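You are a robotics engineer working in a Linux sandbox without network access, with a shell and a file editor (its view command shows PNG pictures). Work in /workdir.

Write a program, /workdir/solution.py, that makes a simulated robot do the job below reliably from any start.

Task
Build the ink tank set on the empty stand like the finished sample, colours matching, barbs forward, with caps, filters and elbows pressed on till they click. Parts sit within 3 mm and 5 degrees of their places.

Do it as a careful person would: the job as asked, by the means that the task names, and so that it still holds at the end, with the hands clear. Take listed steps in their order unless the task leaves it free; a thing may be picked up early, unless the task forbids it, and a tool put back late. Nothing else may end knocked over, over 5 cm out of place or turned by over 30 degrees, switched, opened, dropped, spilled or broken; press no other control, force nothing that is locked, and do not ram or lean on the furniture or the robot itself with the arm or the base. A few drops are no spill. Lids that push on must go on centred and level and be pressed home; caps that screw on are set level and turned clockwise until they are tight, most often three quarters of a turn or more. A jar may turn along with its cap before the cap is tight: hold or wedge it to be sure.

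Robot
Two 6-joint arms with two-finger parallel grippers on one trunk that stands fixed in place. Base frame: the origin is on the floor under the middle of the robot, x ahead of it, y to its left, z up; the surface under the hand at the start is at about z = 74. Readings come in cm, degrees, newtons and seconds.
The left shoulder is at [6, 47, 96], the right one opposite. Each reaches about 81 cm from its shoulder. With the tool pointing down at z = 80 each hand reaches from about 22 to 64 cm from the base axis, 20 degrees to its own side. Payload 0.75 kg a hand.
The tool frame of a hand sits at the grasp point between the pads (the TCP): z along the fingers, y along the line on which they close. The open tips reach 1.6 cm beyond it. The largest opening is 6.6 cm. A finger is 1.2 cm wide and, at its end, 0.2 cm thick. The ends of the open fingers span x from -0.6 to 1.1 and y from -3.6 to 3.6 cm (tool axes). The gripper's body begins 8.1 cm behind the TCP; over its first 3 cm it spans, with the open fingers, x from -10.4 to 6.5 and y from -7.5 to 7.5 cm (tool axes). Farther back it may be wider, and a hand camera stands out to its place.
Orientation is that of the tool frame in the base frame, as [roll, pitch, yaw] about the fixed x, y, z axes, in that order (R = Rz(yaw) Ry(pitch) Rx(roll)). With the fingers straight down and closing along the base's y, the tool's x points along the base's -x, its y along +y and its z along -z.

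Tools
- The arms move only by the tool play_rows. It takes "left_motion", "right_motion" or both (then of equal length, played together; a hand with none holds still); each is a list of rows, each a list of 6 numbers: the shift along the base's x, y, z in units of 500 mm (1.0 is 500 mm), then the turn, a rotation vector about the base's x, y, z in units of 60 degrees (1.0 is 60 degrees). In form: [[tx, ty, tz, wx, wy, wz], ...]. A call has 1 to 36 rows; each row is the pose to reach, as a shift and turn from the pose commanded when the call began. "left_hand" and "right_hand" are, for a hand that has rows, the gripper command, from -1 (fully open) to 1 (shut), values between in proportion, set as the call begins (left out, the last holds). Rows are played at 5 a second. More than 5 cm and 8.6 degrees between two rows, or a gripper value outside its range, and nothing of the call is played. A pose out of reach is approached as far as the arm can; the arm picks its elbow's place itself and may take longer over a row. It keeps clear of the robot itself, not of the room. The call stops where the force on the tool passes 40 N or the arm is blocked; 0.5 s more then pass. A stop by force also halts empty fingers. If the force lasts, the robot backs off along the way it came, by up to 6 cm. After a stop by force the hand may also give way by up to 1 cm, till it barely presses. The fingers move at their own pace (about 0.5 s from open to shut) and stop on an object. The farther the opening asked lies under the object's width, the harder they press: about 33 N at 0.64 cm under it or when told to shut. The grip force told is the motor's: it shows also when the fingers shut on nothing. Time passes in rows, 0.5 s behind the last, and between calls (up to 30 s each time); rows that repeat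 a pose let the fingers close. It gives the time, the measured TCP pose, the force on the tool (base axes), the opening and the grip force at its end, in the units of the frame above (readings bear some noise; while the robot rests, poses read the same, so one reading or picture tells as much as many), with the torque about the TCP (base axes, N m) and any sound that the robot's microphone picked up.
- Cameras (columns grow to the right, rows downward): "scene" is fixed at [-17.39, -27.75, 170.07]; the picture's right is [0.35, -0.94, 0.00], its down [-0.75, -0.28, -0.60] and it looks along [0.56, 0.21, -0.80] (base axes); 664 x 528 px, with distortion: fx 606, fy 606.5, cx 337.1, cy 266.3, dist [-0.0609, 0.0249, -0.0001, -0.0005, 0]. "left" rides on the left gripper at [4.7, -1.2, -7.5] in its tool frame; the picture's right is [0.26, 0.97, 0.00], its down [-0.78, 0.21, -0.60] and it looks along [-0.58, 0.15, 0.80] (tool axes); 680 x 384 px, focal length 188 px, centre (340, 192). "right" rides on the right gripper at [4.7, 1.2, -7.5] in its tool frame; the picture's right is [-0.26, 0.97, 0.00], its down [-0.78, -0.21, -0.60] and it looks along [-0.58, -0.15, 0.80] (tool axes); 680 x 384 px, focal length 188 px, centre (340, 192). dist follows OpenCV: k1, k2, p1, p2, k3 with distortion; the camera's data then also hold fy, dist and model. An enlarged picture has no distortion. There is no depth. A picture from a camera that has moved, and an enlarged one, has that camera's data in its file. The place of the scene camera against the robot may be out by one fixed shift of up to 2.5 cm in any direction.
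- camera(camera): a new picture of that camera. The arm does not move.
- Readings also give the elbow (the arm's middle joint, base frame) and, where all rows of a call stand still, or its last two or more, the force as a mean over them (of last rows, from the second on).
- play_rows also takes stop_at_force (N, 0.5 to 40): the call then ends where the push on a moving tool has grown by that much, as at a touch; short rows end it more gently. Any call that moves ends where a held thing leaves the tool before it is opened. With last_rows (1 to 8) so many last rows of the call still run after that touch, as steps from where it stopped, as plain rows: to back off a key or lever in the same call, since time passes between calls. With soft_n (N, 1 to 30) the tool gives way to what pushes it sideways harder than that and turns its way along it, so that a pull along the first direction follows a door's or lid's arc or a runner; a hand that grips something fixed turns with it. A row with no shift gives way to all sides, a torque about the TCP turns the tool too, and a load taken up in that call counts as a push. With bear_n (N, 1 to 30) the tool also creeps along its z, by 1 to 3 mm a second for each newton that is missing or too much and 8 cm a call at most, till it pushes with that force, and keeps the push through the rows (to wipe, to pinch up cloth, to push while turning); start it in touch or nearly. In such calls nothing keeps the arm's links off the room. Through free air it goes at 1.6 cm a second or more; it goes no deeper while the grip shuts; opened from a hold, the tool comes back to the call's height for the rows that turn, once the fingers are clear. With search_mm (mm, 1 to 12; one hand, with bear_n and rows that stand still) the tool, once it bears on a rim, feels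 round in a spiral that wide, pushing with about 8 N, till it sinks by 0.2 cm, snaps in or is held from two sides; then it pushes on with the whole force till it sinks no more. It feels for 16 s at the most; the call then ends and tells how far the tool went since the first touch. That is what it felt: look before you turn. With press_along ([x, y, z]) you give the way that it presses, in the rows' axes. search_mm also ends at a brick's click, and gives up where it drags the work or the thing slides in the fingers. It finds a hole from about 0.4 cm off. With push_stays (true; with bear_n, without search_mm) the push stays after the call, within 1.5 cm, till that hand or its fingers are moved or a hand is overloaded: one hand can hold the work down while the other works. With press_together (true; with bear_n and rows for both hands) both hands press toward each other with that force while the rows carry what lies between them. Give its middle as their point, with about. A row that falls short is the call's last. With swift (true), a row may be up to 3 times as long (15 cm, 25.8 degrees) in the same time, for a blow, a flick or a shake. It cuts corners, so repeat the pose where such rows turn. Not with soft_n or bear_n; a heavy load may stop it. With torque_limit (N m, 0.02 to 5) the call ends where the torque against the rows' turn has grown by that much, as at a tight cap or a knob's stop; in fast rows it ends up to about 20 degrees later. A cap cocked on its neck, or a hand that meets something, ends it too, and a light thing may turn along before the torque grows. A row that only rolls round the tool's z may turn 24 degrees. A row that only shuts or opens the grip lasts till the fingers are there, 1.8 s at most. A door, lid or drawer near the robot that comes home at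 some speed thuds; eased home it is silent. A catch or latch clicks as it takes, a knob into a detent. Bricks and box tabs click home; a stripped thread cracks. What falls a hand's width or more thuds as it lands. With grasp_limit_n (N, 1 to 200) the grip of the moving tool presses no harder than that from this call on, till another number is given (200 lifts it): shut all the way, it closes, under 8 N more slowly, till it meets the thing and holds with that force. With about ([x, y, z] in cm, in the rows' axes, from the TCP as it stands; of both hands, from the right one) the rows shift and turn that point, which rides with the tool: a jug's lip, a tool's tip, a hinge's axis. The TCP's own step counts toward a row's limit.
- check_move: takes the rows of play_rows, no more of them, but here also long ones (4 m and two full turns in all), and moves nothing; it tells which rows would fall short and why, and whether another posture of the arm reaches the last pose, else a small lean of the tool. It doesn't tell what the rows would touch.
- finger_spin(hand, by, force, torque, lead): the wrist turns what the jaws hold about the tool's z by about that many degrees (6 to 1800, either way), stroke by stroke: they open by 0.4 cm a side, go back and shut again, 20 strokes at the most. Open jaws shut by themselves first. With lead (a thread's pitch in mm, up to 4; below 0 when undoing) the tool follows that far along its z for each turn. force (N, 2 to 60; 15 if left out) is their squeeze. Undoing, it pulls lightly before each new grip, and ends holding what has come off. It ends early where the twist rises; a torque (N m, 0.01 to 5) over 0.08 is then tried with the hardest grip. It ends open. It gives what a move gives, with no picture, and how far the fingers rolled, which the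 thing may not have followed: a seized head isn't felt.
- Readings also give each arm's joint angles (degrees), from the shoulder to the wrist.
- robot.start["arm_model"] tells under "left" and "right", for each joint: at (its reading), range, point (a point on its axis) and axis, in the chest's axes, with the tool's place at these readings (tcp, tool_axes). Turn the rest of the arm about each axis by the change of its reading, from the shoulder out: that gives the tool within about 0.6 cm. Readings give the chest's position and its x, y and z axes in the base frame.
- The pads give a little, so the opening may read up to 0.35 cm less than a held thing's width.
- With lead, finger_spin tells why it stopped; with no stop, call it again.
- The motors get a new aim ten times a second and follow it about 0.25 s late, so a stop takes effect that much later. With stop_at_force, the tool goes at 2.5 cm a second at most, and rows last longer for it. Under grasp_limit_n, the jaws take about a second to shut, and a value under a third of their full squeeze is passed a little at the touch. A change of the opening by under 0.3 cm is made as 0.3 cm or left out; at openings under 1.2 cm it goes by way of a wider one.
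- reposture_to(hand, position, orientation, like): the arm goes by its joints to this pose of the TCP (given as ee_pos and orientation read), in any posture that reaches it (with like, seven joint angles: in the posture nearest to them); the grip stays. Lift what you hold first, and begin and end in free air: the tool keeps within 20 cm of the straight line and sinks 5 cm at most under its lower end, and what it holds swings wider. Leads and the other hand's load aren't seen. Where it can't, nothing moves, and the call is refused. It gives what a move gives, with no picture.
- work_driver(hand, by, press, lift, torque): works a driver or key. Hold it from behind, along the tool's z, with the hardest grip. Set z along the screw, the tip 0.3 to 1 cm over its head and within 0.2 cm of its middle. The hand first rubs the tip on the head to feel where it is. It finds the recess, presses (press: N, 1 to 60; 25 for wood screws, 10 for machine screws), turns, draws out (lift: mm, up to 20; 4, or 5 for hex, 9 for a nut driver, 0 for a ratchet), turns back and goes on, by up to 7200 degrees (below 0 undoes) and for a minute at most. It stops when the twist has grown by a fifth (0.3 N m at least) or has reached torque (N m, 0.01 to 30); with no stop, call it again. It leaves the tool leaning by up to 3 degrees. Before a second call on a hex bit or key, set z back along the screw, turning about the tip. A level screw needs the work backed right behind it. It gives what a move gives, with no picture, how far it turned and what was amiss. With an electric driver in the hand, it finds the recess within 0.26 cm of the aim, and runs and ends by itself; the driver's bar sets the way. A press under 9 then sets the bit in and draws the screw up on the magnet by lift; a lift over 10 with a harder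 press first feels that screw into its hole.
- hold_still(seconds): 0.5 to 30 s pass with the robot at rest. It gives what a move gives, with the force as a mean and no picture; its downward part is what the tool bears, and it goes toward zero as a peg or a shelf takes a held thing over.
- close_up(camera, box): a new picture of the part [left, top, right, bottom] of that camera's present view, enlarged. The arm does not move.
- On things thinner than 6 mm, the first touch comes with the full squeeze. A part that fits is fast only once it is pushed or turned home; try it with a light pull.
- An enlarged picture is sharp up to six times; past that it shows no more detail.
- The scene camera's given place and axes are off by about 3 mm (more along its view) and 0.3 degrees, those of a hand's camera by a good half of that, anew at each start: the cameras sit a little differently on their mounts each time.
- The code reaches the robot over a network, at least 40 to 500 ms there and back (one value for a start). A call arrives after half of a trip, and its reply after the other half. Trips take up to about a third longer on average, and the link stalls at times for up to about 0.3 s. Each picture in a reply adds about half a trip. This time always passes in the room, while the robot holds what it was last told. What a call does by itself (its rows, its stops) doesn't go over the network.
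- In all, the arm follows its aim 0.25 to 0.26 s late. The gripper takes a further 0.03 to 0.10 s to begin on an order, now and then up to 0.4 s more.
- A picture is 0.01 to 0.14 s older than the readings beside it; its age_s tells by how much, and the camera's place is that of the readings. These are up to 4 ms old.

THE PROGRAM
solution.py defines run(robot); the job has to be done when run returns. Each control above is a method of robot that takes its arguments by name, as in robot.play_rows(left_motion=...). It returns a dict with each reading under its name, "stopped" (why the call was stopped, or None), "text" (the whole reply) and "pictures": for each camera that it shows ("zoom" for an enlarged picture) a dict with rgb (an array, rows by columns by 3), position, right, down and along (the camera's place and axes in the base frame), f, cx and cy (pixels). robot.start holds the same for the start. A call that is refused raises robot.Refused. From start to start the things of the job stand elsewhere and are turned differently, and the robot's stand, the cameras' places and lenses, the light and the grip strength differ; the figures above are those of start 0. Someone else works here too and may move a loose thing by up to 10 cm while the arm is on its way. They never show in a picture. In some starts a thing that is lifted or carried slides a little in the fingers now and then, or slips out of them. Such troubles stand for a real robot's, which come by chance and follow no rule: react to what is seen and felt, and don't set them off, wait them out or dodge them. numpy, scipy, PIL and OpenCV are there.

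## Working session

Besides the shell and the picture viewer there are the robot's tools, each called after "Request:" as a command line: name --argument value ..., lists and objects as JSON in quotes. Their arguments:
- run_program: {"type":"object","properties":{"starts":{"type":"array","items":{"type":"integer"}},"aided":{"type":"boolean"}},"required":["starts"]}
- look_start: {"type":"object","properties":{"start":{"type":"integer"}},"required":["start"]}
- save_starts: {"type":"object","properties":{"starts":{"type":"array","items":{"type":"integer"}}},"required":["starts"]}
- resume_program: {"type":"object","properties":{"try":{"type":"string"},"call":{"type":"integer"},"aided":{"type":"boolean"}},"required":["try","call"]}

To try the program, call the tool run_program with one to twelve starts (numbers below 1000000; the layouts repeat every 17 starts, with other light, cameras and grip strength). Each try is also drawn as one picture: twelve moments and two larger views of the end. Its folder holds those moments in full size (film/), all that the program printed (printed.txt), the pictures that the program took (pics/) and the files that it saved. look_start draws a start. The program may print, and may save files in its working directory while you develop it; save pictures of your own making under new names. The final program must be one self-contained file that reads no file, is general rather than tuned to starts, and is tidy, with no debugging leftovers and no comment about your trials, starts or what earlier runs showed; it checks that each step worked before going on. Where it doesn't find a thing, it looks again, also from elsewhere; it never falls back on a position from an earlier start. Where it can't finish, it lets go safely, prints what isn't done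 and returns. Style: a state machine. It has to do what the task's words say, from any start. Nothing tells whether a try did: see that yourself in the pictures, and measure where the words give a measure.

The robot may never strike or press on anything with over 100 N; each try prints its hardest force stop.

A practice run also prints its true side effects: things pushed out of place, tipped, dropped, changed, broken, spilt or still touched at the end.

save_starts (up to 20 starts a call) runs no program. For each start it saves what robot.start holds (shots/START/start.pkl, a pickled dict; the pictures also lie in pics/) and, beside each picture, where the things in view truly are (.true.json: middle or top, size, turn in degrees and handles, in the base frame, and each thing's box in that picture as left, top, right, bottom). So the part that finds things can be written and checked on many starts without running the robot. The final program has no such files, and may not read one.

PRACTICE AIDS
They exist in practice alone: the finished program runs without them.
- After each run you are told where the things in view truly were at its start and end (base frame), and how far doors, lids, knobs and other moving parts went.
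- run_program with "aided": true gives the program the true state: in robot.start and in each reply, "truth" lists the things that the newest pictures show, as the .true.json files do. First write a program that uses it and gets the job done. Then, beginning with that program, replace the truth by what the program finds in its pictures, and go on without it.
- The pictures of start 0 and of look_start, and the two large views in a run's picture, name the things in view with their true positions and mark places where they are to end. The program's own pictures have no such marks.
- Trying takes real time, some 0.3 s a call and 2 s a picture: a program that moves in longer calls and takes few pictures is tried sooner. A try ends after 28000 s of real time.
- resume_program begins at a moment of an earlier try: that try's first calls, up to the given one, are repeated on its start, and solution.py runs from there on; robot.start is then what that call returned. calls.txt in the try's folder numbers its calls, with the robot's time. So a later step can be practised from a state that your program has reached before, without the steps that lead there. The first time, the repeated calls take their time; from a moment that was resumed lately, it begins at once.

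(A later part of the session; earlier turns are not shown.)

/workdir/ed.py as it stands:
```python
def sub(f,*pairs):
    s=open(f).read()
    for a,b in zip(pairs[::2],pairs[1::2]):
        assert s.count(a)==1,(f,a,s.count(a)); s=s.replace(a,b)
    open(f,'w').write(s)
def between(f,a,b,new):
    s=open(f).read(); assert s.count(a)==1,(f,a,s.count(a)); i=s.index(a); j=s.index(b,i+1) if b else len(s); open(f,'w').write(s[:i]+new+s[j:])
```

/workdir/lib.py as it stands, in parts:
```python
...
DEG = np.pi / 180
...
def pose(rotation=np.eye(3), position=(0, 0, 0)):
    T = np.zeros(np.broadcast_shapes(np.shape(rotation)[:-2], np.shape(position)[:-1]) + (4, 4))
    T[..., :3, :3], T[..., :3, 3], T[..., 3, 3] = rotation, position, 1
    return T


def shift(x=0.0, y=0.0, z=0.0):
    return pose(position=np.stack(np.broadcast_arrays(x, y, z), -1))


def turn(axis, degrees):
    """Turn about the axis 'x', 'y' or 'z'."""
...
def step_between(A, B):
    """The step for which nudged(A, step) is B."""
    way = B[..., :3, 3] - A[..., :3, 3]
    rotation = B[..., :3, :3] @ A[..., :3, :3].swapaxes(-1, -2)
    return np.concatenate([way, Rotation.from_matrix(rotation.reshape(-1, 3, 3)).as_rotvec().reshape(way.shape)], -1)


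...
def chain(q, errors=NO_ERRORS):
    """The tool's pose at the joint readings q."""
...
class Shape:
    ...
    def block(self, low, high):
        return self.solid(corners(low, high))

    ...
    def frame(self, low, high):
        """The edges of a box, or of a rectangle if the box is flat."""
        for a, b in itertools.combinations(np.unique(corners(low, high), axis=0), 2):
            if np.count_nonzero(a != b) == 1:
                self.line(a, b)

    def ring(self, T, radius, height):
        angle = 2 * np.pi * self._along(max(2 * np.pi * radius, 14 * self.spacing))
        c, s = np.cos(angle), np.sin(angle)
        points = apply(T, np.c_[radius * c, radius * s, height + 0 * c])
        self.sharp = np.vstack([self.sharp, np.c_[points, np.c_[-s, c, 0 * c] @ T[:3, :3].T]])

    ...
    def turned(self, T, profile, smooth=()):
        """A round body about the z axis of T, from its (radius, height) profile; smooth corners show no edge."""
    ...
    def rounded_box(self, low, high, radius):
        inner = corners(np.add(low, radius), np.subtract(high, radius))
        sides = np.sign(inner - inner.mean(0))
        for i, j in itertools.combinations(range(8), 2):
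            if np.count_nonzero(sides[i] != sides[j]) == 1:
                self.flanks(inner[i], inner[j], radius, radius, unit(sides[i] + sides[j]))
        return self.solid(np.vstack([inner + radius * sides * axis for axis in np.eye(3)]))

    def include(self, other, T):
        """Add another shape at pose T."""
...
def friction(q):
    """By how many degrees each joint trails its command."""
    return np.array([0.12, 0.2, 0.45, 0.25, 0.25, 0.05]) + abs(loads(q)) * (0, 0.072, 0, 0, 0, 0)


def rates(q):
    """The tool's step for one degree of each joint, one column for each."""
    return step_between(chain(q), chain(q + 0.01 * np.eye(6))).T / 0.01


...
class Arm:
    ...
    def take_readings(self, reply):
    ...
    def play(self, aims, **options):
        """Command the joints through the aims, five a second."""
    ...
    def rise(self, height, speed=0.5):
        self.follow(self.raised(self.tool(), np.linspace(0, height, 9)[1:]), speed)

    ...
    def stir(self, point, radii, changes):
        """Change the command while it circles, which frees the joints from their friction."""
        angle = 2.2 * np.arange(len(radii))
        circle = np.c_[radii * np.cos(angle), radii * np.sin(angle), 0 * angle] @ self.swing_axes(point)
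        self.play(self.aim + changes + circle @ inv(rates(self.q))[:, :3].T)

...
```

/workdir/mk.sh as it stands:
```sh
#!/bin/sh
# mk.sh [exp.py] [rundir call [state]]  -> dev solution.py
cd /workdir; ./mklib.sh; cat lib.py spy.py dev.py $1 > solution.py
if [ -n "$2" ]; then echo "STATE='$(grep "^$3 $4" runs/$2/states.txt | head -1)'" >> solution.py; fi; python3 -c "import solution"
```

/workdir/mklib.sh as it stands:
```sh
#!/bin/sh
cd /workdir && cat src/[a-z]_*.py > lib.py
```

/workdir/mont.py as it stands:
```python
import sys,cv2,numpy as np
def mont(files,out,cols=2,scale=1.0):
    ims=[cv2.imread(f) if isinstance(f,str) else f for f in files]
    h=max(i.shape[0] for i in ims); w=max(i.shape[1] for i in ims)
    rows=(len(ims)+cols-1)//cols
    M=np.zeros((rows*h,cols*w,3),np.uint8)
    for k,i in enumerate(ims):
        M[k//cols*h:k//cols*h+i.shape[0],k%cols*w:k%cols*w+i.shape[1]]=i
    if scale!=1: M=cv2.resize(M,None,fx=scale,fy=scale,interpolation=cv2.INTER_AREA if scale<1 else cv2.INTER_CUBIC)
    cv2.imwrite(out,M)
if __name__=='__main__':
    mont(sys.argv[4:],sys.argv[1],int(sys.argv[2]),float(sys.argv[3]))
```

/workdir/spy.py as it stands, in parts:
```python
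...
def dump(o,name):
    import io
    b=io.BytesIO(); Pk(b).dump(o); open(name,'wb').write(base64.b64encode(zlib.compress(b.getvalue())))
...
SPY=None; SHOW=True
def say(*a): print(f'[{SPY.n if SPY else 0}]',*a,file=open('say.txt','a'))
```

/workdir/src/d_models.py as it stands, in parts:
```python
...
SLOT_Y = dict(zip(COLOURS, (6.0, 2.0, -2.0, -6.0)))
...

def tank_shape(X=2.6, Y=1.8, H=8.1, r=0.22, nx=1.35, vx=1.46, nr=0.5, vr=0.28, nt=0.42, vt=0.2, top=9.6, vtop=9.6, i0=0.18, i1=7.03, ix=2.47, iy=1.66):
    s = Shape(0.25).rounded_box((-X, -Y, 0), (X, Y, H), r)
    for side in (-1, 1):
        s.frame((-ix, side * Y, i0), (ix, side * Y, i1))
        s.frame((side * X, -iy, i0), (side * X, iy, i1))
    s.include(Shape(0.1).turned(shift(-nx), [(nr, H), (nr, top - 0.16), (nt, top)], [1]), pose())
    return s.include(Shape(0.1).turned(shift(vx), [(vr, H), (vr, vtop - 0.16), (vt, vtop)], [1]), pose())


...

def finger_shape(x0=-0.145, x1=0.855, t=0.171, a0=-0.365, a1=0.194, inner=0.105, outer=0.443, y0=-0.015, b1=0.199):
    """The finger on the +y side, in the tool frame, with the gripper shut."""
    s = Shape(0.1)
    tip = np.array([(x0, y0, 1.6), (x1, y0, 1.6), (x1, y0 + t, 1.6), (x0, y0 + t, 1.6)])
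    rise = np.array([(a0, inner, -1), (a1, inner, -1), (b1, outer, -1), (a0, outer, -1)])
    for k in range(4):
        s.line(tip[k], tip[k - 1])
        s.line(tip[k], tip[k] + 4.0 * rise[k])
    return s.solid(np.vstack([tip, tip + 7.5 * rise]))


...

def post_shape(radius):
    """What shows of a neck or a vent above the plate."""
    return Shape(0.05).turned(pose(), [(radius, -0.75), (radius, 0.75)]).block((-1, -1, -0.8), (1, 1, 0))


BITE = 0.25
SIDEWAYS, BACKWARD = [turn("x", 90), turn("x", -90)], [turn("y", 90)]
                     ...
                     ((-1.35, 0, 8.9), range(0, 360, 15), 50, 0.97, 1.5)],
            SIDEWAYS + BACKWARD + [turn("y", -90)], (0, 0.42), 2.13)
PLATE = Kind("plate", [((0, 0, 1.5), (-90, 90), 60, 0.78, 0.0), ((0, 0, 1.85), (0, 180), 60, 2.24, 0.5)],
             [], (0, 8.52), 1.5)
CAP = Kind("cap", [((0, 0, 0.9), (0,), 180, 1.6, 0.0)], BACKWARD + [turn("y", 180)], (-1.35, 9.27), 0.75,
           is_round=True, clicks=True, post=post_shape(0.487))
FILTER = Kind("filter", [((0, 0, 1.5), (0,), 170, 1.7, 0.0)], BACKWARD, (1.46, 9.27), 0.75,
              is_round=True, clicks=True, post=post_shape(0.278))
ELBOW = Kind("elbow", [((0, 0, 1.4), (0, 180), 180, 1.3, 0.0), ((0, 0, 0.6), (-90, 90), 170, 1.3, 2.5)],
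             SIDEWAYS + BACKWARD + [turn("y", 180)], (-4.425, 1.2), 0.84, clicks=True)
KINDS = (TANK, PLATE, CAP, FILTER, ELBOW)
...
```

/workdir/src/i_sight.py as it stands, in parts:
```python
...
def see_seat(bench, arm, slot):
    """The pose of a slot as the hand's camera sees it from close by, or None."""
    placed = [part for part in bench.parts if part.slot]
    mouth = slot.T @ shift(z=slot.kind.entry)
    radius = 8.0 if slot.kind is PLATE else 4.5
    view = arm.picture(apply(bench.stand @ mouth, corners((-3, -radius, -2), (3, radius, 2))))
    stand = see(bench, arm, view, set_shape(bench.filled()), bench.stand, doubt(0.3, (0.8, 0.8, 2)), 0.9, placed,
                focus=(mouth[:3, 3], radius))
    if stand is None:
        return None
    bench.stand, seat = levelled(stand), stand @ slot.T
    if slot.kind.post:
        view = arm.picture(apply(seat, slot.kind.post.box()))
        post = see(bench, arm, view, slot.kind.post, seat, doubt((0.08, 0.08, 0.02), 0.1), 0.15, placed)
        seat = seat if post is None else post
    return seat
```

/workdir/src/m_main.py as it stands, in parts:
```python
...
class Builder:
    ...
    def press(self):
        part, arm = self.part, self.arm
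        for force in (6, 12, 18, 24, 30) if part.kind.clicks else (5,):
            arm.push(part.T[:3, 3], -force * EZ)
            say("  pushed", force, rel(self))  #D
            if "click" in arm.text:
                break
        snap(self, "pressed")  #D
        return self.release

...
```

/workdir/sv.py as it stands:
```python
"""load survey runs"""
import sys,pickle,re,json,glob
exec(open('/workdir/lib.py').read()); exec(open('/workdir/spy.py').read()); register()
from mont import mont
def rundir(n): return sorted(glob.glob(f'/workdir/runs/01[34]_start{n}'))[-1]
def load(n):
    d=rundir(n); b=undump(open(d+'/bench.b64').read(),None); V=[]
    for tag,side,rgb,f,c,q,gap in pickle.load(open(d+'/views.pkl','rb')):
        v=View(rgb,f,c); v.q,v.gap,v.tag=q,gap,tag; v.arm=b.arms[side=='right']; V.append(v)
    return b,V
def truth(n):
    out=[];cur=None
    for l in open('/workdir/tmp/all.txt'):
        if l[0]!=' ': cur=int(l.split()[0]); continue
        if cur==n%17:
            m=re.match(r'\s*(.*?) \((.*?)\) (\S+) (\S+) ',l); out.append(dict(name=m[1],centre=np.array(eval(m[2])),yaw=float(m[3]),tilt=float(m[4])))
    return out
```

View /workdir/start0/pics/000_scene.png

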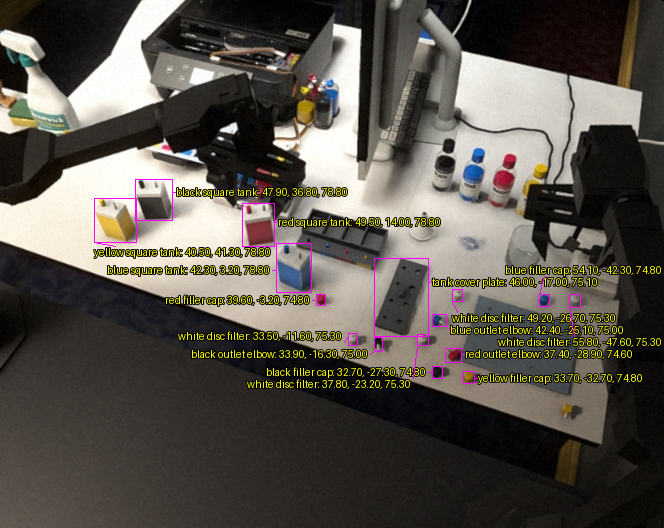

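```bash
cd /workdir && python3 - <<'E'
from ed import *
f='src/d_models.py'
between(f,'def tank_shape(','def finger_shape(','''def spigot(radius, low, high, spacing=0.1):
    """An upright pin with a chamfered tip."""
    return Shape(spacing).turned(pose(), [(radius, low), (radius, high - 0.16), (radius - 0.08, high)], [1])


NECK_X, NECK_RADIUS, VENT_X, VENT_RADIUS = -1.35, 0.49, 1.45, 0.275


def tank_shape():
    s = Shape(0.25).rounded_box((-2.6, -1.8, 0), (2.6, 1.8, 8.08), 0.22)
    for side in (-1, 1):  # the ink behind the walls
        s.frame((-2.456, side * 1.8, 0.18), (2.456, side * 1.8, 7.03))
        s.frame((side * 2.6, -1.66, 0.18), (side * 2.6, 1.66, 7.03))
    s.include(spigot(NECK_RADIUS, 8.08, 9.66), shift(NECK_X))
    return s.include(spigot(VENT_RADIUS, 8.08, 9.66), shift(VENT_X))


def plate_shape():
    low, high = (-2.8, -8.05, 0), (2.8, 8.05, 0.75)
    s = Shape(0.25).block(low, high)
    s.frame(low, high)
    for y in SLOT_Y.values():
        s.ring(shift(NECK_X, y), NECK_RADIUS + 0.1, 0.75)
        s.ring(shift(VENT_X, y), VENT_RADIUS + 0.11, 0.75)
    return s.include(Shape(0.12).rounded_box((-0.39, -1.12, 0.5), (0.39, 1.12, 2.25), 0.25), pose())


def cap_shape():
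    return Shape(0.08).turned(pose(), [(0.8, 0), (0.8, 1.47), (0.595, 1.69)])


def filter_shape():
    s = Shape(0.08).turned(pose(), [(0.6, 0), (0.6, 1.0)]).turned(pose(), [(0.85, 1.0), (0.85, 1.9)])
    return s.turned(pose(), [(0.21, 2.04), (0.176, 2.62)])


def elbow_shape():
    s = Shape(0.08).turned(pose(), [(0.65, 0), (0.65, 0.9)]).rounded_box((-0.65, -0.65, 0.8), (0.65, 0.65, 2.04), 0.22)
    barb = shift(z=1.44) @ turn("y", -90)
    return s.turned(barb, [(0.24, 0.65), (0.24, 1.25)]).turned(barb, [(0.3, 1.25), (0.175, 1.75)])


''')
between(f,'def post_shape(','BITE =','''def post_shape(radius):
    """What shows of a neck or a vent above the plate."""
    return spigot(radius, -0.75, 0.83, 0.05).block((-1, -1, -0.8), (1, 1, 0))


''')
sub(f,'(0, 0.42), 2.13','(0, 0.62), 2.13','(0, 8.52), 1.5','(0, 8.7), 1.58','(-1.35, 9.27), 0.75','(NECK_X, 9.45), 0.83','(1.46, 9.27), 0.75','(VENT_X, 9.45), 0.83','(-4.425, 1.2), 0.84','(-4.43, 1.37), 0.8','post_shape(0.487)','post_shape(NECK_RADIUS)','post_shape(0.278)','post_shape(VENT_RADIUS)')
sub('src/m_main.py','"click" in','"snap" in')
sub('src/i_sight.py','radius = 8.0 if slot.kind is PLATE else 4.5','radius = 4.5 if slot.kind.clicks else 8.0')
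E
cat jl.py t14.py | head -60; grep -c . runs/015_start5/states.txt; cut -c1-20 runs/015_start5/states.txt | tr '\n' ';'; echo; cut -c1-14 runs/015_start2/states.txt | tr '\n' ';'; head -c 1500 runs/015_start5/calls.txt
```

```text
from sv import *
def joints_log(run,side,raw=False):
    log=pickle.load(open(f'runs/{run}/log.pkl','rb')); a=Arm.__new__(Arm); a.side=side; s=log[0][2]; a.base=shift(*np.add(s["chest position"], s["arm_model"][side]["point"][1])); a.take_readings(s); C=chain(a.q); out={}
    for i,(n,kw,r) in enumerate(log):
        if side+'_motion' in kw:
            P=nudged(C,np.array(kw[side+'_motion'])*ROW_UNIT); C=P[-1]; a.take_readings(r); out[i]=(a.q,P if raw else joints_for(P))
            if r['stopped']: C=chain(a.q)
    return out
if __name__=='__main__':
    J=joints_log(sys.argv[1],sys.argv[2]); a,b=map(int,sys.argv[3:5]); q0=None
    for i,(q,A) in J.items():
        if a<=i<=b:
            q0=q if q0 is None else q0; print(i,len(A),'q',q-q0,'cmd',A[-1]-q0,'amp',np.ptp(A,axis=0)[:5]/2)
    print(q0,friction(q0))
from jl import *
def tau(q,r,h): return (rates(q)/DEG*np.repeat([.01,1],3)[:,None]).T@-np.r_[r[h+'_wrist_force'],r[h+'_ft_torque']]
if __name__=='__main__':
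  J=joints_log('015_start2','left'); log=pickle.load(open('runs/015_start2/log.pkl','rb'))
  for i,(q,P) in J.items():
    if 67<i<95: print(i,len(P),(q-J[68][0])[:5],(P[-1]-q-[0,-2,3,0,-3.8,0])[:5],tau(q,log[i][2],'left')[:5])
39
0 calibrate eJzVWGts;34 survey eJzVWgtUE1;34 choose eJzVWglYE1;34 locate eJzVWglYE1;37 grip eJzVWgtYE1cW;42 check_hold eJzVWg;43 carry eJzVWgtYE1f;44 align eJzVWgtYE1c;67 insert eJzVWwlcE9;70 press eJzVWwtYE8f;72 release eJzVWwlYE;75 inspect eJzVWwlYE;77 choose eJzVWglcE9;77 locate eJzVWglcE1;79 grip eJzVWgtcE1fW;86 check_hold eJzVWg;87 carry eJzVWgtYE1c;88 align eJzVWgtYE9e;109 insert eJzVWgtYE;113 align eJzVWgtYE8;130 insert eJzVWglYE;134 press eJzVWglYE9;136 release eJzVWwlc;139 inspect eJzVWglY;141 choose eJzVWgtYE;141 locate eJzVWglYE;143 grip eJzVWgtYE1c;150 check_hold eJzVW;151 carry eJzVWglYE9;152 set_down eJzVWgl;156 release eJzVWglc;159 inspect eJzVWglc;160 choose eJzVWglcE;160 locate eJzVWglcE;163 grip eJzVWglYE9f;168 check_hold eJzVW;169 carry eJzVWglYE9;170 align eJzVWglYE1;189 insert eJzVWgtYE;
0 calibrate eJ;34 survey eJzV;34 choose eJzV;34 locate eJzV;36 grip eJzVWg;43 check_hold ;44 carry eJzVW;46 set_down eJ;51 release eJz;54 inspect eJz;55 choose eJzV;55 locate eJzV;58 grip eJzVWg;63 check_hold ;64 carry eJzVW;65 align eJzVW;82 insert eJzV;86 press eJzVW;92 release eJz;95 inspect eJz;97 choose eJzV;97 locate eJzV;100 grip eJzVW;106 check_hold;107 carry eJzV;108 set_down e;113 release eJ;116 inspect eJ;117 choose eJz;117 locate eJz;120 grip eJzVW;126 check_hold;127 carry eJzV;128 align eJzV;140 insert eJz;143 press eJzV;149 release eJ;152 inspect eJ;154 choose eJz;154 locate eJz;157 grip eJzVW;164 check_hold;165 carry eJzV;166 align eJzV;173 insert eJz;175 press eJzV;181 release eJ;184 inspect eJ;186 choose eJz;186 locate eJz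;188 grip eJzVW;195 check_hold;196 carry eJzV;197 set_down e;1 2.3 s play_rows
2 4.6 s play_rows
3 4.9 s close_up
4 9.1 s play_rows
5 9.4 s close_up
6 10.9 s play_rows
7 11.3 s close_up
8 15.2 s play_rows
9 15.5 s close_up
10 19.0 s play_rows
11 19.4 s close_up
12 23.3 s play_rows
13 23.6 s close_up
14 27.6 s play_rows
15 27.9 s close_up
16 30.7 s play_rows
17 31.0 s close_up
18 35.5 s play_rows
19 39.5 s play_rows
20 39.9 s close_up
21 44.6 s play_rows
22 45.0 s close_up
23 46.5 s play_rows
24 46.8 s close_up
25 50.9 s play_rows
26 51.2 s close_up
27 54.6 s play_rows
28 54.9 s close_up
29 58.2 s play_rows
30 58.6 s close_up
31 61.7 s play_rows
32 62.0 s close_up
33 64.8 s play_rows
34 65.2 s close_up
35 70.0 s play_rows
36 74.3 s play_rows
37 74.6 s close_up
38 76.8 s play_rows
39 77.1 s close_up
40 79.3 s play_rows
41 80.8 s play_rows
42 82.7 s play_rows
43 83.0 s close_up
44 88.5 s play_rows
45 88.9 s close_up
46 89.5 s close_up
47 91.5 s play_rows
48 91.8 s close_up
49 92.5 s close_up
50 94.4 s play_rows
51 94.8 s close_up
52 95.5 s close_up
53 97.6 s play_rows
54 98.7 s play_rows
55 100.3 s play_rows
56 101.4 s play_rows
57 103.0 s play_rows
58 104.1 s play_rows
59 106.9 s play_rows
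60 108.6 s play_rows
61 109.6 s play_rows
62 111.3 s play_rows
63 112.3 s play_rows
64 115.2 s play_rows
65 116.8 s play_rows
66 117.9 s play_rows
67 120.7 s play_rows
68 122.8 s play_rows
69 125.1 s play_rows
70 125.4 s close_up
71 127.7 s play_rows
72 128.0 s close_up
73 129.5 s play_rows
74 130.6 s play_rows
75 132.7 s play_rows
76 133.0 s close_up
```

```bash
cd /workdir && cat > e12.py <<'E'
def prepare(b):
    a=b.arm; a.rise(2.5); q0=a.q.copy(); A0=a.aim.copy(); L=[]; rng=np.random.default_rng(0)
    say('q0',q0,'fr',friction(q0))
    def go(tag,aims):
        a.play(aims); L.append((tag,np.array(aims)[-1]-q0,a.q-q0,SPY.log[-1][2][a.side+'_wrist_force']+SPY.log[-1][2][a.side+'_ft_torque']))
    f=friction(q0); m=np.array([1,1,1,1,1,0.])
    B=(2*f+0.5)*m
    prof={'step':[-1,-1,0,0],'ramp':[-1,-1,-.6,-.3,0],'ease':[-1,-1,-.5,-.25,-.12,-.05,0],'big':[-1.6,-1.6,-.8,0]}
    for name,p in prof.items():
        for k in range(7):
            off=rng.normal(size=6)*.07*m
            go(name,A0+off+np.outer(p,B)+f*m)
    for k in range(7):
        off=rng.normal(size=6)*.07*m
        a.stir(b.part.T[:3,3],np.r_[np.linspace(0.35,0.1,9),0],A0+off-a.aim); L.append(('stir',a.aim-q0,a.q-q0,0))
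    for j,s,n in((4,.08,9),(3,.12,9),(0,.05,9),(1,.25,9),(2,.15,9)):
        for k in range(n*2): go(f'j{j}',[a.aim+np.eye(6)[j]*s*(-1 if k<n*2//3 else 1)])
    pickle.dump((q0,L),open('L.pkl','wb'))
    raise KeyboardInterrupt
E
./mk.sh e12.py 015_start5 44 align
```

```text
(no output)
```

Request:
resume_program --try "015_start5" --call 44 --aided true

```text
start 5: the program ran to its end; ended at 261 s after 126 calls; force stops 0; side effects: ts tank magenta is still touched; picture: runs/017_start5/film.png
truly, at the start (base frame, cm): tank cover plate middle [45.1, 5.6, 75.1], turned -82.0 degrees; black square tank middle [50.4, 44.3, 78.8], turned 17.0 degrees; blue square tank middle [52.4, 30.3, 78.8], turned 137.0 degrees; red square tank middle [43.5, 30.2, 78.8], turned -128.0 degrees; yellow square tank middle [52.6, 21.0, 78.8], turned -71.0 degrees; black filler cap middle [42.9, -19.5, 74.8], turned 138.0 degrees; white disc filter middle [38.1, -39.2, 75.3], turned 19.0 degrees; black outlet elbow middle [60.4, -44.5, 75.0], turned 53.0 degrees; blue filler cap middle [43.3, -43.8, 75.4], turned -38.0 degrees; white disc filter middle [38.6, -29.1, 75.3], turned 166.0 degrees; blue outlet elbow middle [51.9, -36.2, 75.6], turned -28.0 degrees; red filler cap middle [50.0, -22.4, 74.8], turned -25.0 degrees; white disc filter middle [60.6, -37.8, 75.3], turned -125.0 degrees; red outlet elbow middle [38.1, -25.5, 75.0], turned 81.0 degrees; yellow filler cap middle [54.3, -12.2, 74.8], turned -94.0 degrees; white disc filter middle [53.2, -47.5, 75.3], turned 108.0 degrees
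truly, at the end (base frame, cm): tank cover plate middle [45.1, 5.6, 75.1], turned -82.0 degrees; black square tank middle [50.4, 44.3, 78.8], turned 17.0 degrees; blue square tank middle [52.4, 30.3, 78.8], turned 137.0 degrees; red square tank middle [59.9, 2.5, 83.8], turned -90.0 degrees; yellow square tank middle [52.6, 21.0, 78.8], turned -71.0 degrees; black filler cap middle [42.9, -19.5, 74.8], turned 138.0 degrees; white disc filter middle [38.1, -39.2, 75.3], turned 19.0 degrees; black outlet elbow middle [60.4, -44.5, 75.0], turned 53.0 degrees; blue filler cap middle [43.3, -43.8, 75.4], turned -38.0 degrees; white disc filter middle [38.6, -29.1, 75.3], turned 166.0 degrees; blue outlet elbow middle [51.9, -36.2, 75.6], turned -28.0 degrees; red filler cap middle [50.0, -22.4, 74.8], turned -25.0 degrees; white disc filter middle [60.6, -37.8, 75.3], turned -125.0 degrees; red outlet elbow middle [38.1, -25.5, 75.0], turned 81.0 degrees; yellow filler cap middle [54.3, -12.2, 74.8], turned -94.0 degrees; white disc filter middle [53.2, -47.5, 75.3], turned 108.0 degrees
```

```bash
cd /workdir && cat > t15.py <<'E'
import pickle,numpy as np,sys
np.set_printoptions(precision=2,suppress=True,linewidth=200)
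q0,L=pickle.load(open(f'runs/{sys.argv[1]}/L.pkl','rb')); print(q0)
for t in dict.fromkeys(l[0] for l in L):
    A=np.array([l[1] for l in L if l[0]==t]); Q=np.array([l[2] for l in L if l[0]==t])
    if t[0]!='j': print(t,'mean',(Q-A)[1:].mean(0)[:5],'std',(Q-A)[1:].std(0)[:5],'first',(Q-A)[0,:5])
    else:
        j=int(t[1]); print(t,'cmd',A[:,j]-A[0,j]); print('     q',Q[:,j]-Q[0,j],'others',np.ptp(Q,axis=0))
E
python3 t15.py 017_start5; cat runs/017_start5/say.txt
```

```text
[-39.08  52.84  44.18  -6.32  46.65   5.59]
step mean [ 0.06 -0.81 -0.97 -0.08 -0.08] std [0.19 0.2  0.61 0.22 0.3 ] first [ 0.23 -1.15 -0.29 -0.11 -0.19]
ramp mean [-0.02 -1.04 -0.19 -0.01 -0.45] std [0.12 0.19 0.41 0.16 0.23] first [ 0.17 -1.09 -0.18 -0.18 -0.73]
ease mean [ 0.09 -1.21  0.18 -0.22 -0.62] std [0.04 0.17 0.4  0.16 0.2 ] first [ 0.23 -1.01 -0.03 -0.4  -0.51]
big mean [ 0.29 -0.95 -0.85 -0.19 -0.26] std [0.15 0.32 0.49 0.22 0.21] first [ 0.39 -1.9   0.78 -0.33 -0.77]
stir mean [ 0.21  0.17  0.18 -0.03 -0.61] std [0.03 0.12 0.29 0.11 0.2 ] first [ 0.27  0.33  0.34  0.03 -0.42]
j4 cmd [ 0.   -0.08 -0.16 -0.24 -0.32 -0.4  -0.32 -0.24 -0.16 -0.08  0.    0.08  0.16  0.24  0.32  0.4   0.48  0.56]
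     q [ 0.    0.01  0.1   0.08  0.04  0.07  0.11  0.08 -0.02 -0.05 -0.05 -0.05 -0.08 -0.19  0.35  0.39  0.38  0.39] others [0.02 0.19 0.52 0.01 0.58 0.11]
j3 cmd [ 0.   -0.12 -0.24 -0.36 -0.48 -0.6  -0.48 -0.36 -0.24 -0.12  0.    0.12  0.24  0.36  0.48  0.6   0.72  0.84]
     q [ 0.   -0.   -0.   -0.4  -0.46 -0.46 -0.46 -0.5  -0.49 -0.09 -0.1  -0.09 -0.09  0.22  0.22  0.21  0.61  0.7 ] others [0.03 0.15 0.9  1.19 0.79 0.12]
j0 cmd [ 0.   -0.05 -0.1  -0.15 -0.2  -0.25 -0.2  -0.15 -0.1  -0.05  0.    0.05  0.1   0.15  0.2   0.25  0.3   0.35]
     q [ 0.    0.02 -0.    0.01 -0.08 -0.08 -0.09 -0.13 -0.13 -0.11 -0.12 -0.04 -0.03 -0.02 -0.02  0.11  0.1   0.19] others [0.32 0.08 0.74 0.61 0.82 0.72]
j1 cmd [ 0.   -0.25 -0.5  -0.75 -1.   -1.25 -1.   -0.75 -0.5  -0.25  0.    0.25  0.5   0.75  1.    1.25  1.5   1.75]
     q [ 0.   -0.02 -0.02 -0.06 -0.07 -0.1  -0.14 -0.17 -0.2  -0.23 -0.2  -0.18 -0.21 -0.21 -0.2   0.07  0.12  0.59] others [0.17 0.82 1.33 0.62 1.39 0.71]
j2 cmd [ 0.   -0.15 -0.3  -0.45 -0.6  -0.75 -0.6  -0.45 -0.3  -0.15  0.    0.15  0.3   0.45  0.6   0.75  0.9   1.05]
     q [ 0.   -0.72 -0.56 -0.57 -1.03 -1.22 -1.06 -0.69 -0.41 -0.39  0.02  0.7   0.67  0.51  0.51  0.55  0.75  0.77] others [0.04 0.33 1.99 0.46 1.19 0.1 ]
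[45] q0 [-39.08  52.84  44.18  -6.32  46.65   5.59] fr [0.12 0.96 0.45 0.25 0.25 0.05]
[170] END real 144 cpu 1
```

```bash
cd /workdir && cat > t16.py <<'E'
from sv import *
q0,L=pickle.load(open(f'runs/{sys.argv[1]}/L.pkl','rb'))
for t,A,Q,F in L:
    if t in('j4','j3','j0'):
        q=q0+Q; tau=(rates(q)/DEG*np.repeat([.01,1],3)[:,None]).T@-np.array(F)
        print(t,A[:5],Q,(step_between(chain(q0+A),chain(q))/[.1,.1,.1,DEG,DEG,DEG]).round(1),tau[:5].round(1))
E
python3 t16.py 017_start5; python3 -c "
import pickle
l=pickle.load(open('/workdir/runs/017_start5/log.pkl','rb')); print(l[60][2]['text']); print([k for k in l[60][2]])"
```

```text
j4 [-0.09 -1.24  0.76  0.08 -0.08] [ 0.12 -1.18  0.74  0.11 -0.55 -0.1 ] [ 2.8  1.3  0.3 -0.2 -0.3  0.3] [-0.  -0.9  0.2  0.   0.6]
j4 [-0.09 -1.24  0.76  0.08 -0.16] [ 0.12 -1.19  0.74  0.11 -0.54 -0.11] [ 2.6  1.4  0.3 -0.2 -0.3  0.3] [ 0.4 -0.7  0.2  0.1  0.4]
j4 [-0.09 -1.24  0.76  0.08 -0.24] [ 0.12 -1.19  0.63  0.11 -0.45 -0.11] [ 2.5  1.4  0.7 -0.2 -0.2  0.2] [ 0.3 -1.9 -1.7  0.  -0.8]
j4 [-0.09 -1.24  0.76  0.08 -0.32] [ 0.12 -1.22  0.62  0.11 -0.46 -0.11] [ 2.4  1.6  1.  -0.1 -0.2  0.2] [ 0.3 -2.4 -2.2 -0.  -1.1]
j4 [-0.09 -1.24  0.76  0.08 -0.4 ] [ 0.13 -1.18  0.55  0.1  -0.5  -0.11] [ 2.5  1.5  1.  -0.1 -0.2  0.2] [ 0.3 -2.1 -1.7 -0.  -0.8]
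j4 [-0.09 -1.24  0.76  0.08 -0.48] [ 0.13 -1.19  0.51  0.11 -0.48 -0.11] [ 2.4  1.6  1.1 -0.1 -0.2  0.2] [ 0.7 -1.9 -1.7  0.1 -0.8]
j4 [-0.09 -1.24  0.76  0.08 -0.4 ] [ 0.13 -1.24  0.55  0.11 -0.44 -0.11] [ 2.4  1.6  1.6 -0.1 -0.2  0.2] [ 0.4 -1.7 -1.5  0.  -0.7]
j4 [-0.09 -1.24  0.76  0.08 -0.32] [ 0.13 -1.24  0.53  0.1  -0.47 -0.11] [ 2.7  1.4  2.  -0.2 -0.3  0.2] [-0.3 -1.  -0.3 -0.1  0.1]
j4 [-0.09 -1.24  0.76  0.08 -0.24] [ 0.14 -1.25  0.84  0.11 -0.56 -0.1 ] [ 2.4  1.8  0.1 -0.1 -0.2  0.3] [ 0.1 -0.2  1.2  0.1  1.1]
j4 [-0.09 -1.24  0.76  0.08 -0.16] [ 0.13 -1.28  0.9   0.11 -0.59 -0.1 ] [ 2.5  1.7  0.3 -0.2 -0.3  0.3] [ 0.3 -0.6  0.8  0.1  0.9]
j4 [-0.09 -1.24  0.76  0.08 -0.08] [ 0.13 -1.28  0.9   0.11 -0.59 -0.1 ] [ 2.6  1.6  0.5 -0.2 -0.3  0.3] [-1.1 -0.7  0.7 -0.2  0.9]
j4 [-0.09 -1.24  0.76  0.08 -0.  ] [ 0.13 -1.31  0.93  0.11 -0.59 -0.1 ] [ 2.7  1.5  0.7 -0.3 -0.4  0.3] [ 0.1 -1.1  0.4  0.1  0.7]
j4 [-0.09 -1.24  0.76  0.08  0.08] [ 0.13 -1.33  0.98  0.11 -0.62 -0.1 ] [ 2.9  1.5  0.9 -0.3 -0.5  0.3] [-0.  -0.8  0.6  0.1  0.8]
j4 [-0.09 -1.24  0.76  0.08  0.16] [ 0.13 -1.34  1.03  0.11 -0.74 -0.1 ] [ 3.2  1.2  1.1 -0.4 -0.6  0.3] [-0.4  0.3  1.5  0.   1.2]
j4 [-0.09 -1.24  0.76  0.08  0.24] [ 0.13 -1.32  1.01  0.11 -0.2  -0.2 ] [ 2.2  1.9 -0.1 -0.2 -0.2  0.4] [ 0.4 -1.6 -1.   0.1 -0.3]
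j4 [-0.09 -1.24  0.76  0.08  0.32] [ 0.12 -1.36  0.96  0.1  -0.15 -0.2 ] [ 2.4  1.7  0.9 -0.3 -0.3  0.4] [ 0.  -2.3 -2.1 -0.1 -1. ]
j4 [-0.09 -1.24  0.76  0.08  0.4 ] [ 0.12 -1.36  0.93  0.1  -0.16 -0.21] [ 2.7  1.4  1.4 -0.3 -0.4  0.4] [ 0.3 -1.4 -1.4  0.  -0.7]
j4 [-0.09 -1.24  0.76  0.08  0.48] [ 0.12 -1.37  0.91  0.1  -0.16 -0.17] [ 2.8  1.2  1.7 -0.4 -0.5  0.3] [-0.1 -2.  -1.8 -0.1 -0.9]
j3 [-0.09 -1.24  0.76 -0.04  0.48] [ 0.13 -1.41  0.9   0.1  -0.14 -0.21] [ 3.1  1.6  2.2 -0.3 -0.5  0.4] [-0.  -1.9 -0.9 -0.  -0.1]
j3 [-0.09 -1.24  0.76 -0.16  0.48] [ 0.13 -1.42  0.9   0.1  -0.13 -0.17] [ 3.3  1.8  2.3 -0.2 -0.6  0.3] [-0.3 -1.  -0.3 -0.   0.1]
j3 [-0.09 -1.24  0.76 -0.28  0.48] [ 0.12 -1.42  0.9   0.1  -0.17 -0.2 ] [ 3.5  1.9  2.3 -0.2 -0.7  0.3] [-0.4 -0.9 -0.3 -0.1  0.1]
j3 [-0.09 -1.24  0.76 -0.4   0.48] [ 0.1  -1.43  0.9  -0.3  -0.19 -0.19] [ 3.   1.2  2.5 -0.4 -0.6  0.3] [ 0.4 -0.7  0.4  0.1  0.6]
j3 [-0.09 -1.24  0.76 -0.52  0.48] [ 0.11 -1.44  0.92 -0.36 -0.18 -0.21] [ 3.1  1.4  2.5 -0.3 -0.6  0.4] [ 0.4 -0.5  0.5  0.1  0.6]
j3 [-0.09 -1.24  0.76 -0.64  0.48] [ 0.11 -1.48  1.37 -0.35 -0.34 -0.2 ] [ 2.5  2.3  0.  -0.1 -0.5  0.4] [-0.4 -0.3  1.1 -0.1  1.1]
j3 [-0.09 -1.24  0.76 -0.52  0.48] [ 0.1  -1.49  1.43 -0.36 -0.38 -0.2 ] [ 2.2  2.1 -0.2 -0.2 -0.4  0.4] [-0.  -1.3 -0.1 -0.1  0.3]
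j3 [-0.09 -1.24  0.76 -0.4   0.48] [ 0.1  -1.5   1.41 -0.39 -0.37 -0.19] [ 2.   1.8  0.1 -0.3 -0.3  0.4] [ 0.2 -1.9 -1.5 -0.  -0.6]
j3 [-0.09 -1.24  0.76 -0.28  0.48] [ 0.1  -1.5   1.36 -0.39 -0.33 -0.19] [ 1.8  1.4  0.4 -0.4 -0.3  0.4] [-0.1 -1.8 -1.4 -0.1 -0.6]
j3 [-0.09 -1.24  0.76 -0.16  0.48] [ 0.1  -1.48  1.1   0.01 -0.16 -0.22] [ 2.5  1.7  1.6 -0.2 -0.5  0.3] [ 0.6 -2.2 -2.   0.1 -1. ]
j3 [-0.09 -1.24  0.76 -0.04  0.48] [ 0.1  -1.49  1.09  0.01 -0.19 -0.22] [ 2.4  1.4  1.9 -0.4 -0.4  0.4] [ 0.3 -1.6 -1.7  0.  -0.9]
j3 [-0.09 -1.24  0.76  0.08  0.48] [ 0.11 -1.52  1.1   0.01 -0.2  -0.22] [ 2.3  1.2  2.2 -0.5 -0.4  0.4] [ 0.2 -1.3 -0.3  0.   0.2]
j3 [-0.09 -1.24  0.76  0.2   0.48] [ 0.11 -1.53  1.1   0.01 -0.19 -0.22] [ 2.2  1.   2.4 -0.6 -0.3  0.4] [-0.  -1.2 -0.1  0.   0.3]
j3 [-0.09 -1.24  0.76  0.32  0.48] [ 0.12 -1.56  1.12  0.32 -0.17 -0.2 ] [ 2.5  1.5  2.5 -0.4 -0.4  0.4] [-0.2 -1.   0.2  0.   0.5]
j3 [-0.09 -1.24  0.76  0.44  0.48] [ 0.12 -1.56  1.12  0.32 -0.17 -0.2 ] [ 2.3  1.3  2.5 -0.5 -0.4  0.4] [-0.2 -0.9  0.2 -0.   0.4]
j3 [-0.09 -1.24  0.76  0.56  0.48] [ 0.12 -1.56  1.14  0.32 -0.33 -0.2 ] [ 2.4  0.9  2.8 -0.7 -0.4  0.4] [ 0.2 -0.4  0.8  0.1  0.8]
j3 [-0.09 -1.24  0.76  0.68  0.48] [ 0.12 -1.56  0.96  0.71  0.07 -0.28] [ 2.3  1.6  3.1 -0.4 -0.3  0.4] [ 0.6 -1.8 -1.8  0.1 -0.9]
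j3 [-0.09 -1.24  0.76  0.8   0.48] [ 0.09 -1.53  0.53  0.8   0.41 -0.29] [ 2.4  1.   5.2 -0.4 -0.4  0.4] [-0.5 -2.3 -2.1 -0.1 -1. ]
j0 [-0.14 -1.24  0.76  0.8   0.48] [ 0.09 -1.53  0.51  0.8   0.41 -0.29] [ 2.8  1.3  5.4 -0.5 -0.4  0.4] [ 0.2 -1.9 -2.1  0.1 -1.1]
j0 [-0.19 -1.24  0.76  0.8   0.48] [ 0.1  -1.53  0.13  0.95  0.64 -0.49] [ 4.   1.8  7.6 -0.5 -0.5  0.6] [ 0.1 -1.8 -2.3  0.  -1.4]
j0 [-0.24 -1.24  0.76  0.8   0.48] [ 0.09 -1.54  0.14  0.69  0.66 -0.13] [ 3.8  1.7  7.7 -0.6 -0.5  0.4] [-0.2 -1.4 -1.8 -0.1 -1.1]
j0 [-0.29 -1.24  0.76  0.8   0.48] [ 0.1  -1.52  0.09  0.6   0.7  -0.09] [ 4.2  2.   7.7 -0.6 -0.4  0.4] [ 0.3 -1.3 -1.4 -0.  -0.8]
j0 [-0.34 -1.24  0.76  0.8   0.48] [ 0.01 -1.52  0.07  0.6   0.7  -0.09] [ 3.9  1.6  8.  -0.6 -0.5  0.4] [ 0.3 -0.8 -0.9  0.1 -0.5]
j0 [-0.39 -1.24  0.76  0.8   0.48] [ 0.01 -1.5   0.01  0.6   0.73 -0.09] [ 4.3  1.9  8.  -0.6 -0.5  0.4] [ 0.2 -0.4 -0.7  0.1 -0.5]
j0 [-0.34 -1.24  0.76  0.8   0.48] [-0.   -1.48 -0.02  0.6   0.73 -0.09] [ 3.9  1.4  8.  -0.6 -0.5  0.3] [-0.4 -1.1 -1.1 -0.1 -0.6]
j0 [-0.29 -1.24  0.76  0.8   0.48] [-0.04 -1.53  0.16  0.6   0.69 -0.1 ] [ 2.9  0.8  7.4 -0.6 -0.4  0.3] [-0.1  0.2  0.8 -0.   0.6]
j0 [-0.24 -1.24  0.76  0.8   0.48] [-0.04 -1.55  0.22  0.6   0.63 -0.1 ] [ 2.5  0.4  7.3 -0.6 -0.4  0.2] [ 0.1  0.1  0.6 -0.   0.4]
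j0 [-0.19 -1.24  0.76  0.8   0.48] [-0.03 -1.5   0.32  0.52  0.61  0.02] [ 1.9  0.1  6.1 -0.5 -0.3  0.1] [ 0.1 -0.2  0.7 -0.   0.7]
j0 [-0.14 -1.24  0.76  0.8   0.48] [-0.03 -1.49  0.31  0.49  0.62  0.08] [ 1.4 -0.5  6.  -0.5 -0.3 -0. ] [-0.2 -1.1 -0.8 -0.1 -0.3]
j0 [-0.09 -1.24  0.76  0.8   0.48] [ 0.05 -1.49  0.3   0.42  0.63  0.23] [ 1.5 -0.3  6.1 -0.5 -0.3 -0.1] [-0.6 -0.7 -0.6 -0.2 -0.3]
j0 [-0.04 -1.24  0.76  0.8   0.48] [ 0.06 -1.47  0.27  0.41  0.61  0.24] [ 1.3 -0.8  6.1 -0.5 -0.3 -0.1] [ 0.1 -0.6 -0.7 -0.  -0.4]
j0 [ 0.01 -1.24  0.76  0.8   0.48] [ 0.07 -1.54  0.72  1.02 -0.09 -0.19] [ 2.4 -0.1  4.9 -0.4 -0.8  0.2] [ 0.4 -0.9 -0.1  0.1  0.3]
j0 [ 0.06 -1.24  0.76  0.8   0.48] [ 0.07 -1.53  0.72  0.87 -0.06 -0.13] [ 1.7 -0.9  4.9 -0.5 -0.7  0.1] [-0.1 -1.2 -0.5 -0.1  0. ]
j0 [ 0.11 -1.24  0.76  0.8   0.48] [ 0.19 -1.48  0.39  0.82  0.43 -0.08] [ 1.9 -0.1  5.6 -0.4 -0.5  0.1] [ 0.3 -1.8 -1.9 -0.  -1. ]
j0 [ 0.16 -1.24  0.76  0.8   0.48] [ 0.19 -1.49  0.12  0.82  0.55 -0.08] [ 2.  -1.   7.5 -0.5 -0.7  0. ] [-0.1 -2.  -2.2 -0.1 -1.3]
j0 [ 0.21 -1.24  0.76  0.8   0.48] [ 0.27 -1.48  0.11  0.71  0.54  0.09] [ 2.1 -1.   7.5 -0.5 -0.7 -0.1] [-0.1 -1.3 -1.1 -0.  -0.5]
time: 189.9
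left_ee_pos: [58.54, 2.32, 90.53]
left_orientation: [-175.8, 37.2, 140.1]
left_wrist_force: [6.9, -5.1, -0.9]
left_ft_torque: [0.1, 0.12, -0.04]
left_finger_gap: 0.9
left_finger_force: 32.7
left_joint angles: [39.0, 51.5, 0.0, 45.4, 6.7, 46.2, -5.4]
left_elbow: [27.1, 29.89, 110.0]
right_ee_pos: [31.22, -47.13, 107.46]
right_orientation: [-179.2, 0.6, -179.3]
right_wrist_force: [0.3, 0.4, 0.0]
right_ft_torque: [-0.04, -0.01, -0.01]
right_finger_gap: 6.6
right_finger_force: 0.1
right_joint angles: [0.3, -20.6, 0.0, 108.2, -0.8, 91.8, -0.5]
right_elbow: [0.99, -46.99, 126.21]
left joints allow a turn about the tool's z of: [170.0, -180.0]
chest position: [-0.0, -0.02, 96.01]
chest axes: [[1.0, 0.0, 0.0], [0.0, 1.0, 0.0], [0.0, 0.0, 1.0]]
['stopped', 'text', 'time', 'left_ee_pos', 'left_orientation', 'left_wrist_force', 'left_ft_torque', 'left_finger_gap', 'left_finger_force', 'left_joint angles', 'left_elbow', 'right_ee_pos', 'right_orientation', 'right_wrist_force', 'right_ft_torque', 'right_finger_gap', 'right_finger_force', 'right_joint angles', 'right_elbow', "left joints allow a turn about the tool's z of", 'chest position', 'chest axes', 'truth', 'pictures']
```

```bash
cd /workdir && cat > e12.py <<'E'
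def prepare(b):
    a=b.arm; a.rise(2.5); q0=a.q.copy(); A0=a.aim.copy(); L=[]; rng=np.random.default_rng(0)
    def rec(tag): L.append((tag,a.aim-q0,a.q-q0,SPY.log[-1][2][a.side+'_wrist_force']+SPY.log[-1][2][a.side+'_ft_torque']))
    def go(tag,aims):
        a.play(aims); rec(tag)
    a.stir(b.part.T[:3,3],np.r_[np.linspace(0.35,0.1,9),0],a.q-a.aim); rec('stir')
    for k in range(12): go('zero',[a.aim]*4)
    for k in range(5): a.take_readings(SPY.hold_still(seconds=1.5)); rec('hold')
    for k in range(16): go('tiny',[a.aim+np.eye(6)[5]*.05]*4)
    for k in range(10): go('roll',[a.aim+np.eye(6)[5]*2*(-1)**k]*4)
    say(SPY.check_move(left_motion=[[.02,0,0,0,0,0],[.04,0,0,0,0,0],[.06,0,0,0,0,0],[.08,0,0,0,0,0],[.1,0,0,0,0,0]])['text'])
    pickle.dump((q0,L),open('L.pkl','wb'))
    raise KeyboardInterrupt
E
./mk.sh e12.py 015_start5 44 align; sed -i "s/if t in('j4','j3','j0')/if 1/" t16.py
```

```text
(no output)
```

Request:
resume_program --try "015_start5" --call 44 --aided true

```text
start 5: the program ran to its end; ended at 169 s after 46 calls; force stops 0; side effects: ts tank magenta is still touched; picture: runs/018_start5/film.png
truly, at the start (base frame, cm): tank cover plate middle [45.1, 5.6, 75.1], turned -82.0 degrees; black square tank middle [50.4, 44.3, 78.8], turned 17.0 degrees; blue square tank middle [52.4, 30.3, 78.8], turned 137.0 degrees; red square tank middle [43.5, 30.2, 78.8], turned -128.0 degrees; yellow square tank middle [52.6, 21.0, 78.8], turned -71.0 degrees; black filler cap middle [42.9, -19.5, 74.8], turned 138.0 degrees; white disc filter middle [38.1, -39.2, 75.3], turned 19.0 degrees; black outlet elbow middle [60.4, -44.5, 75.0], turned 53.0 degrees; blue filler cap middle [43.3, -43.8, 75.4], turned -38.0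 degrees; white disc filter middle [38.6, -29.1, 75.3], turned 166.0 degrees; blue outlet elbow middle [51.9, -36.2, 75.6], turned -28.0 degrees; red filler cap middle [50.0, -22.4, 74.8], turned -25.0 degrees; white disc filter middle [60.6, -37.8, 75.3], turned -125.0 degrees; red outlet elbow middle [38.1, -25.5, 75.0], turned 81.0 degrees; yellow filler cap middle [54.3, -12.2, 74.8], turned -94.0 degrees; white disc filter middle [53.2, -47.5, 75.3], turned 108.0 degrees
truly, at the end (base frame, cm): tank cover plate middle [45.1, 5.6, 75.1], turned -82.0 degrees; black square tank middle [50.4, 44.3, 78.8], turned 17.0 degrees; blue square tank middle [52.4, 30.3, 78.8], turned 137.0 degrees; red square tank middle [60.3, 1.5, 85.0], turned -91.0 degrees; yellow square tank middle [52.6, 21.0, 78.8], turned -71.0 degrees; black filler cap middle [42.9, -19.5, 74.8], turned 138.0 degrees; white disc filter middle [38.1, -39.2, 75.3], turned 19.0 degrees; black outlet elbow middle [60.4, -44.5, 75.0], turned 53.0 degrees; blue filler cap middle [43.3, -43.8, 75.4], turned -38.0 degrees; white disc filter middle [38.6, -29.1, 75.3], turned 166.0 degrees; blue outlet elbow middle [51.9, -36.2, 75.6], turned -28.0 degrees; red filler cap middle [50.0, -22.4, 74.8], turned -25.0 degrees; white disc filter middle [60.6, -37.8, 75.3], turned -125.0 degrees; red outlet elbow middle [38.1, -25.5, 75.0], turned 81.0 degrees; yellow filler cap middle [54.3, -12.2, 74.8], turned -94.0 degrees; white disc filter middle [53.2, -47.5, 75.3], turned 108.0 degrees
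```

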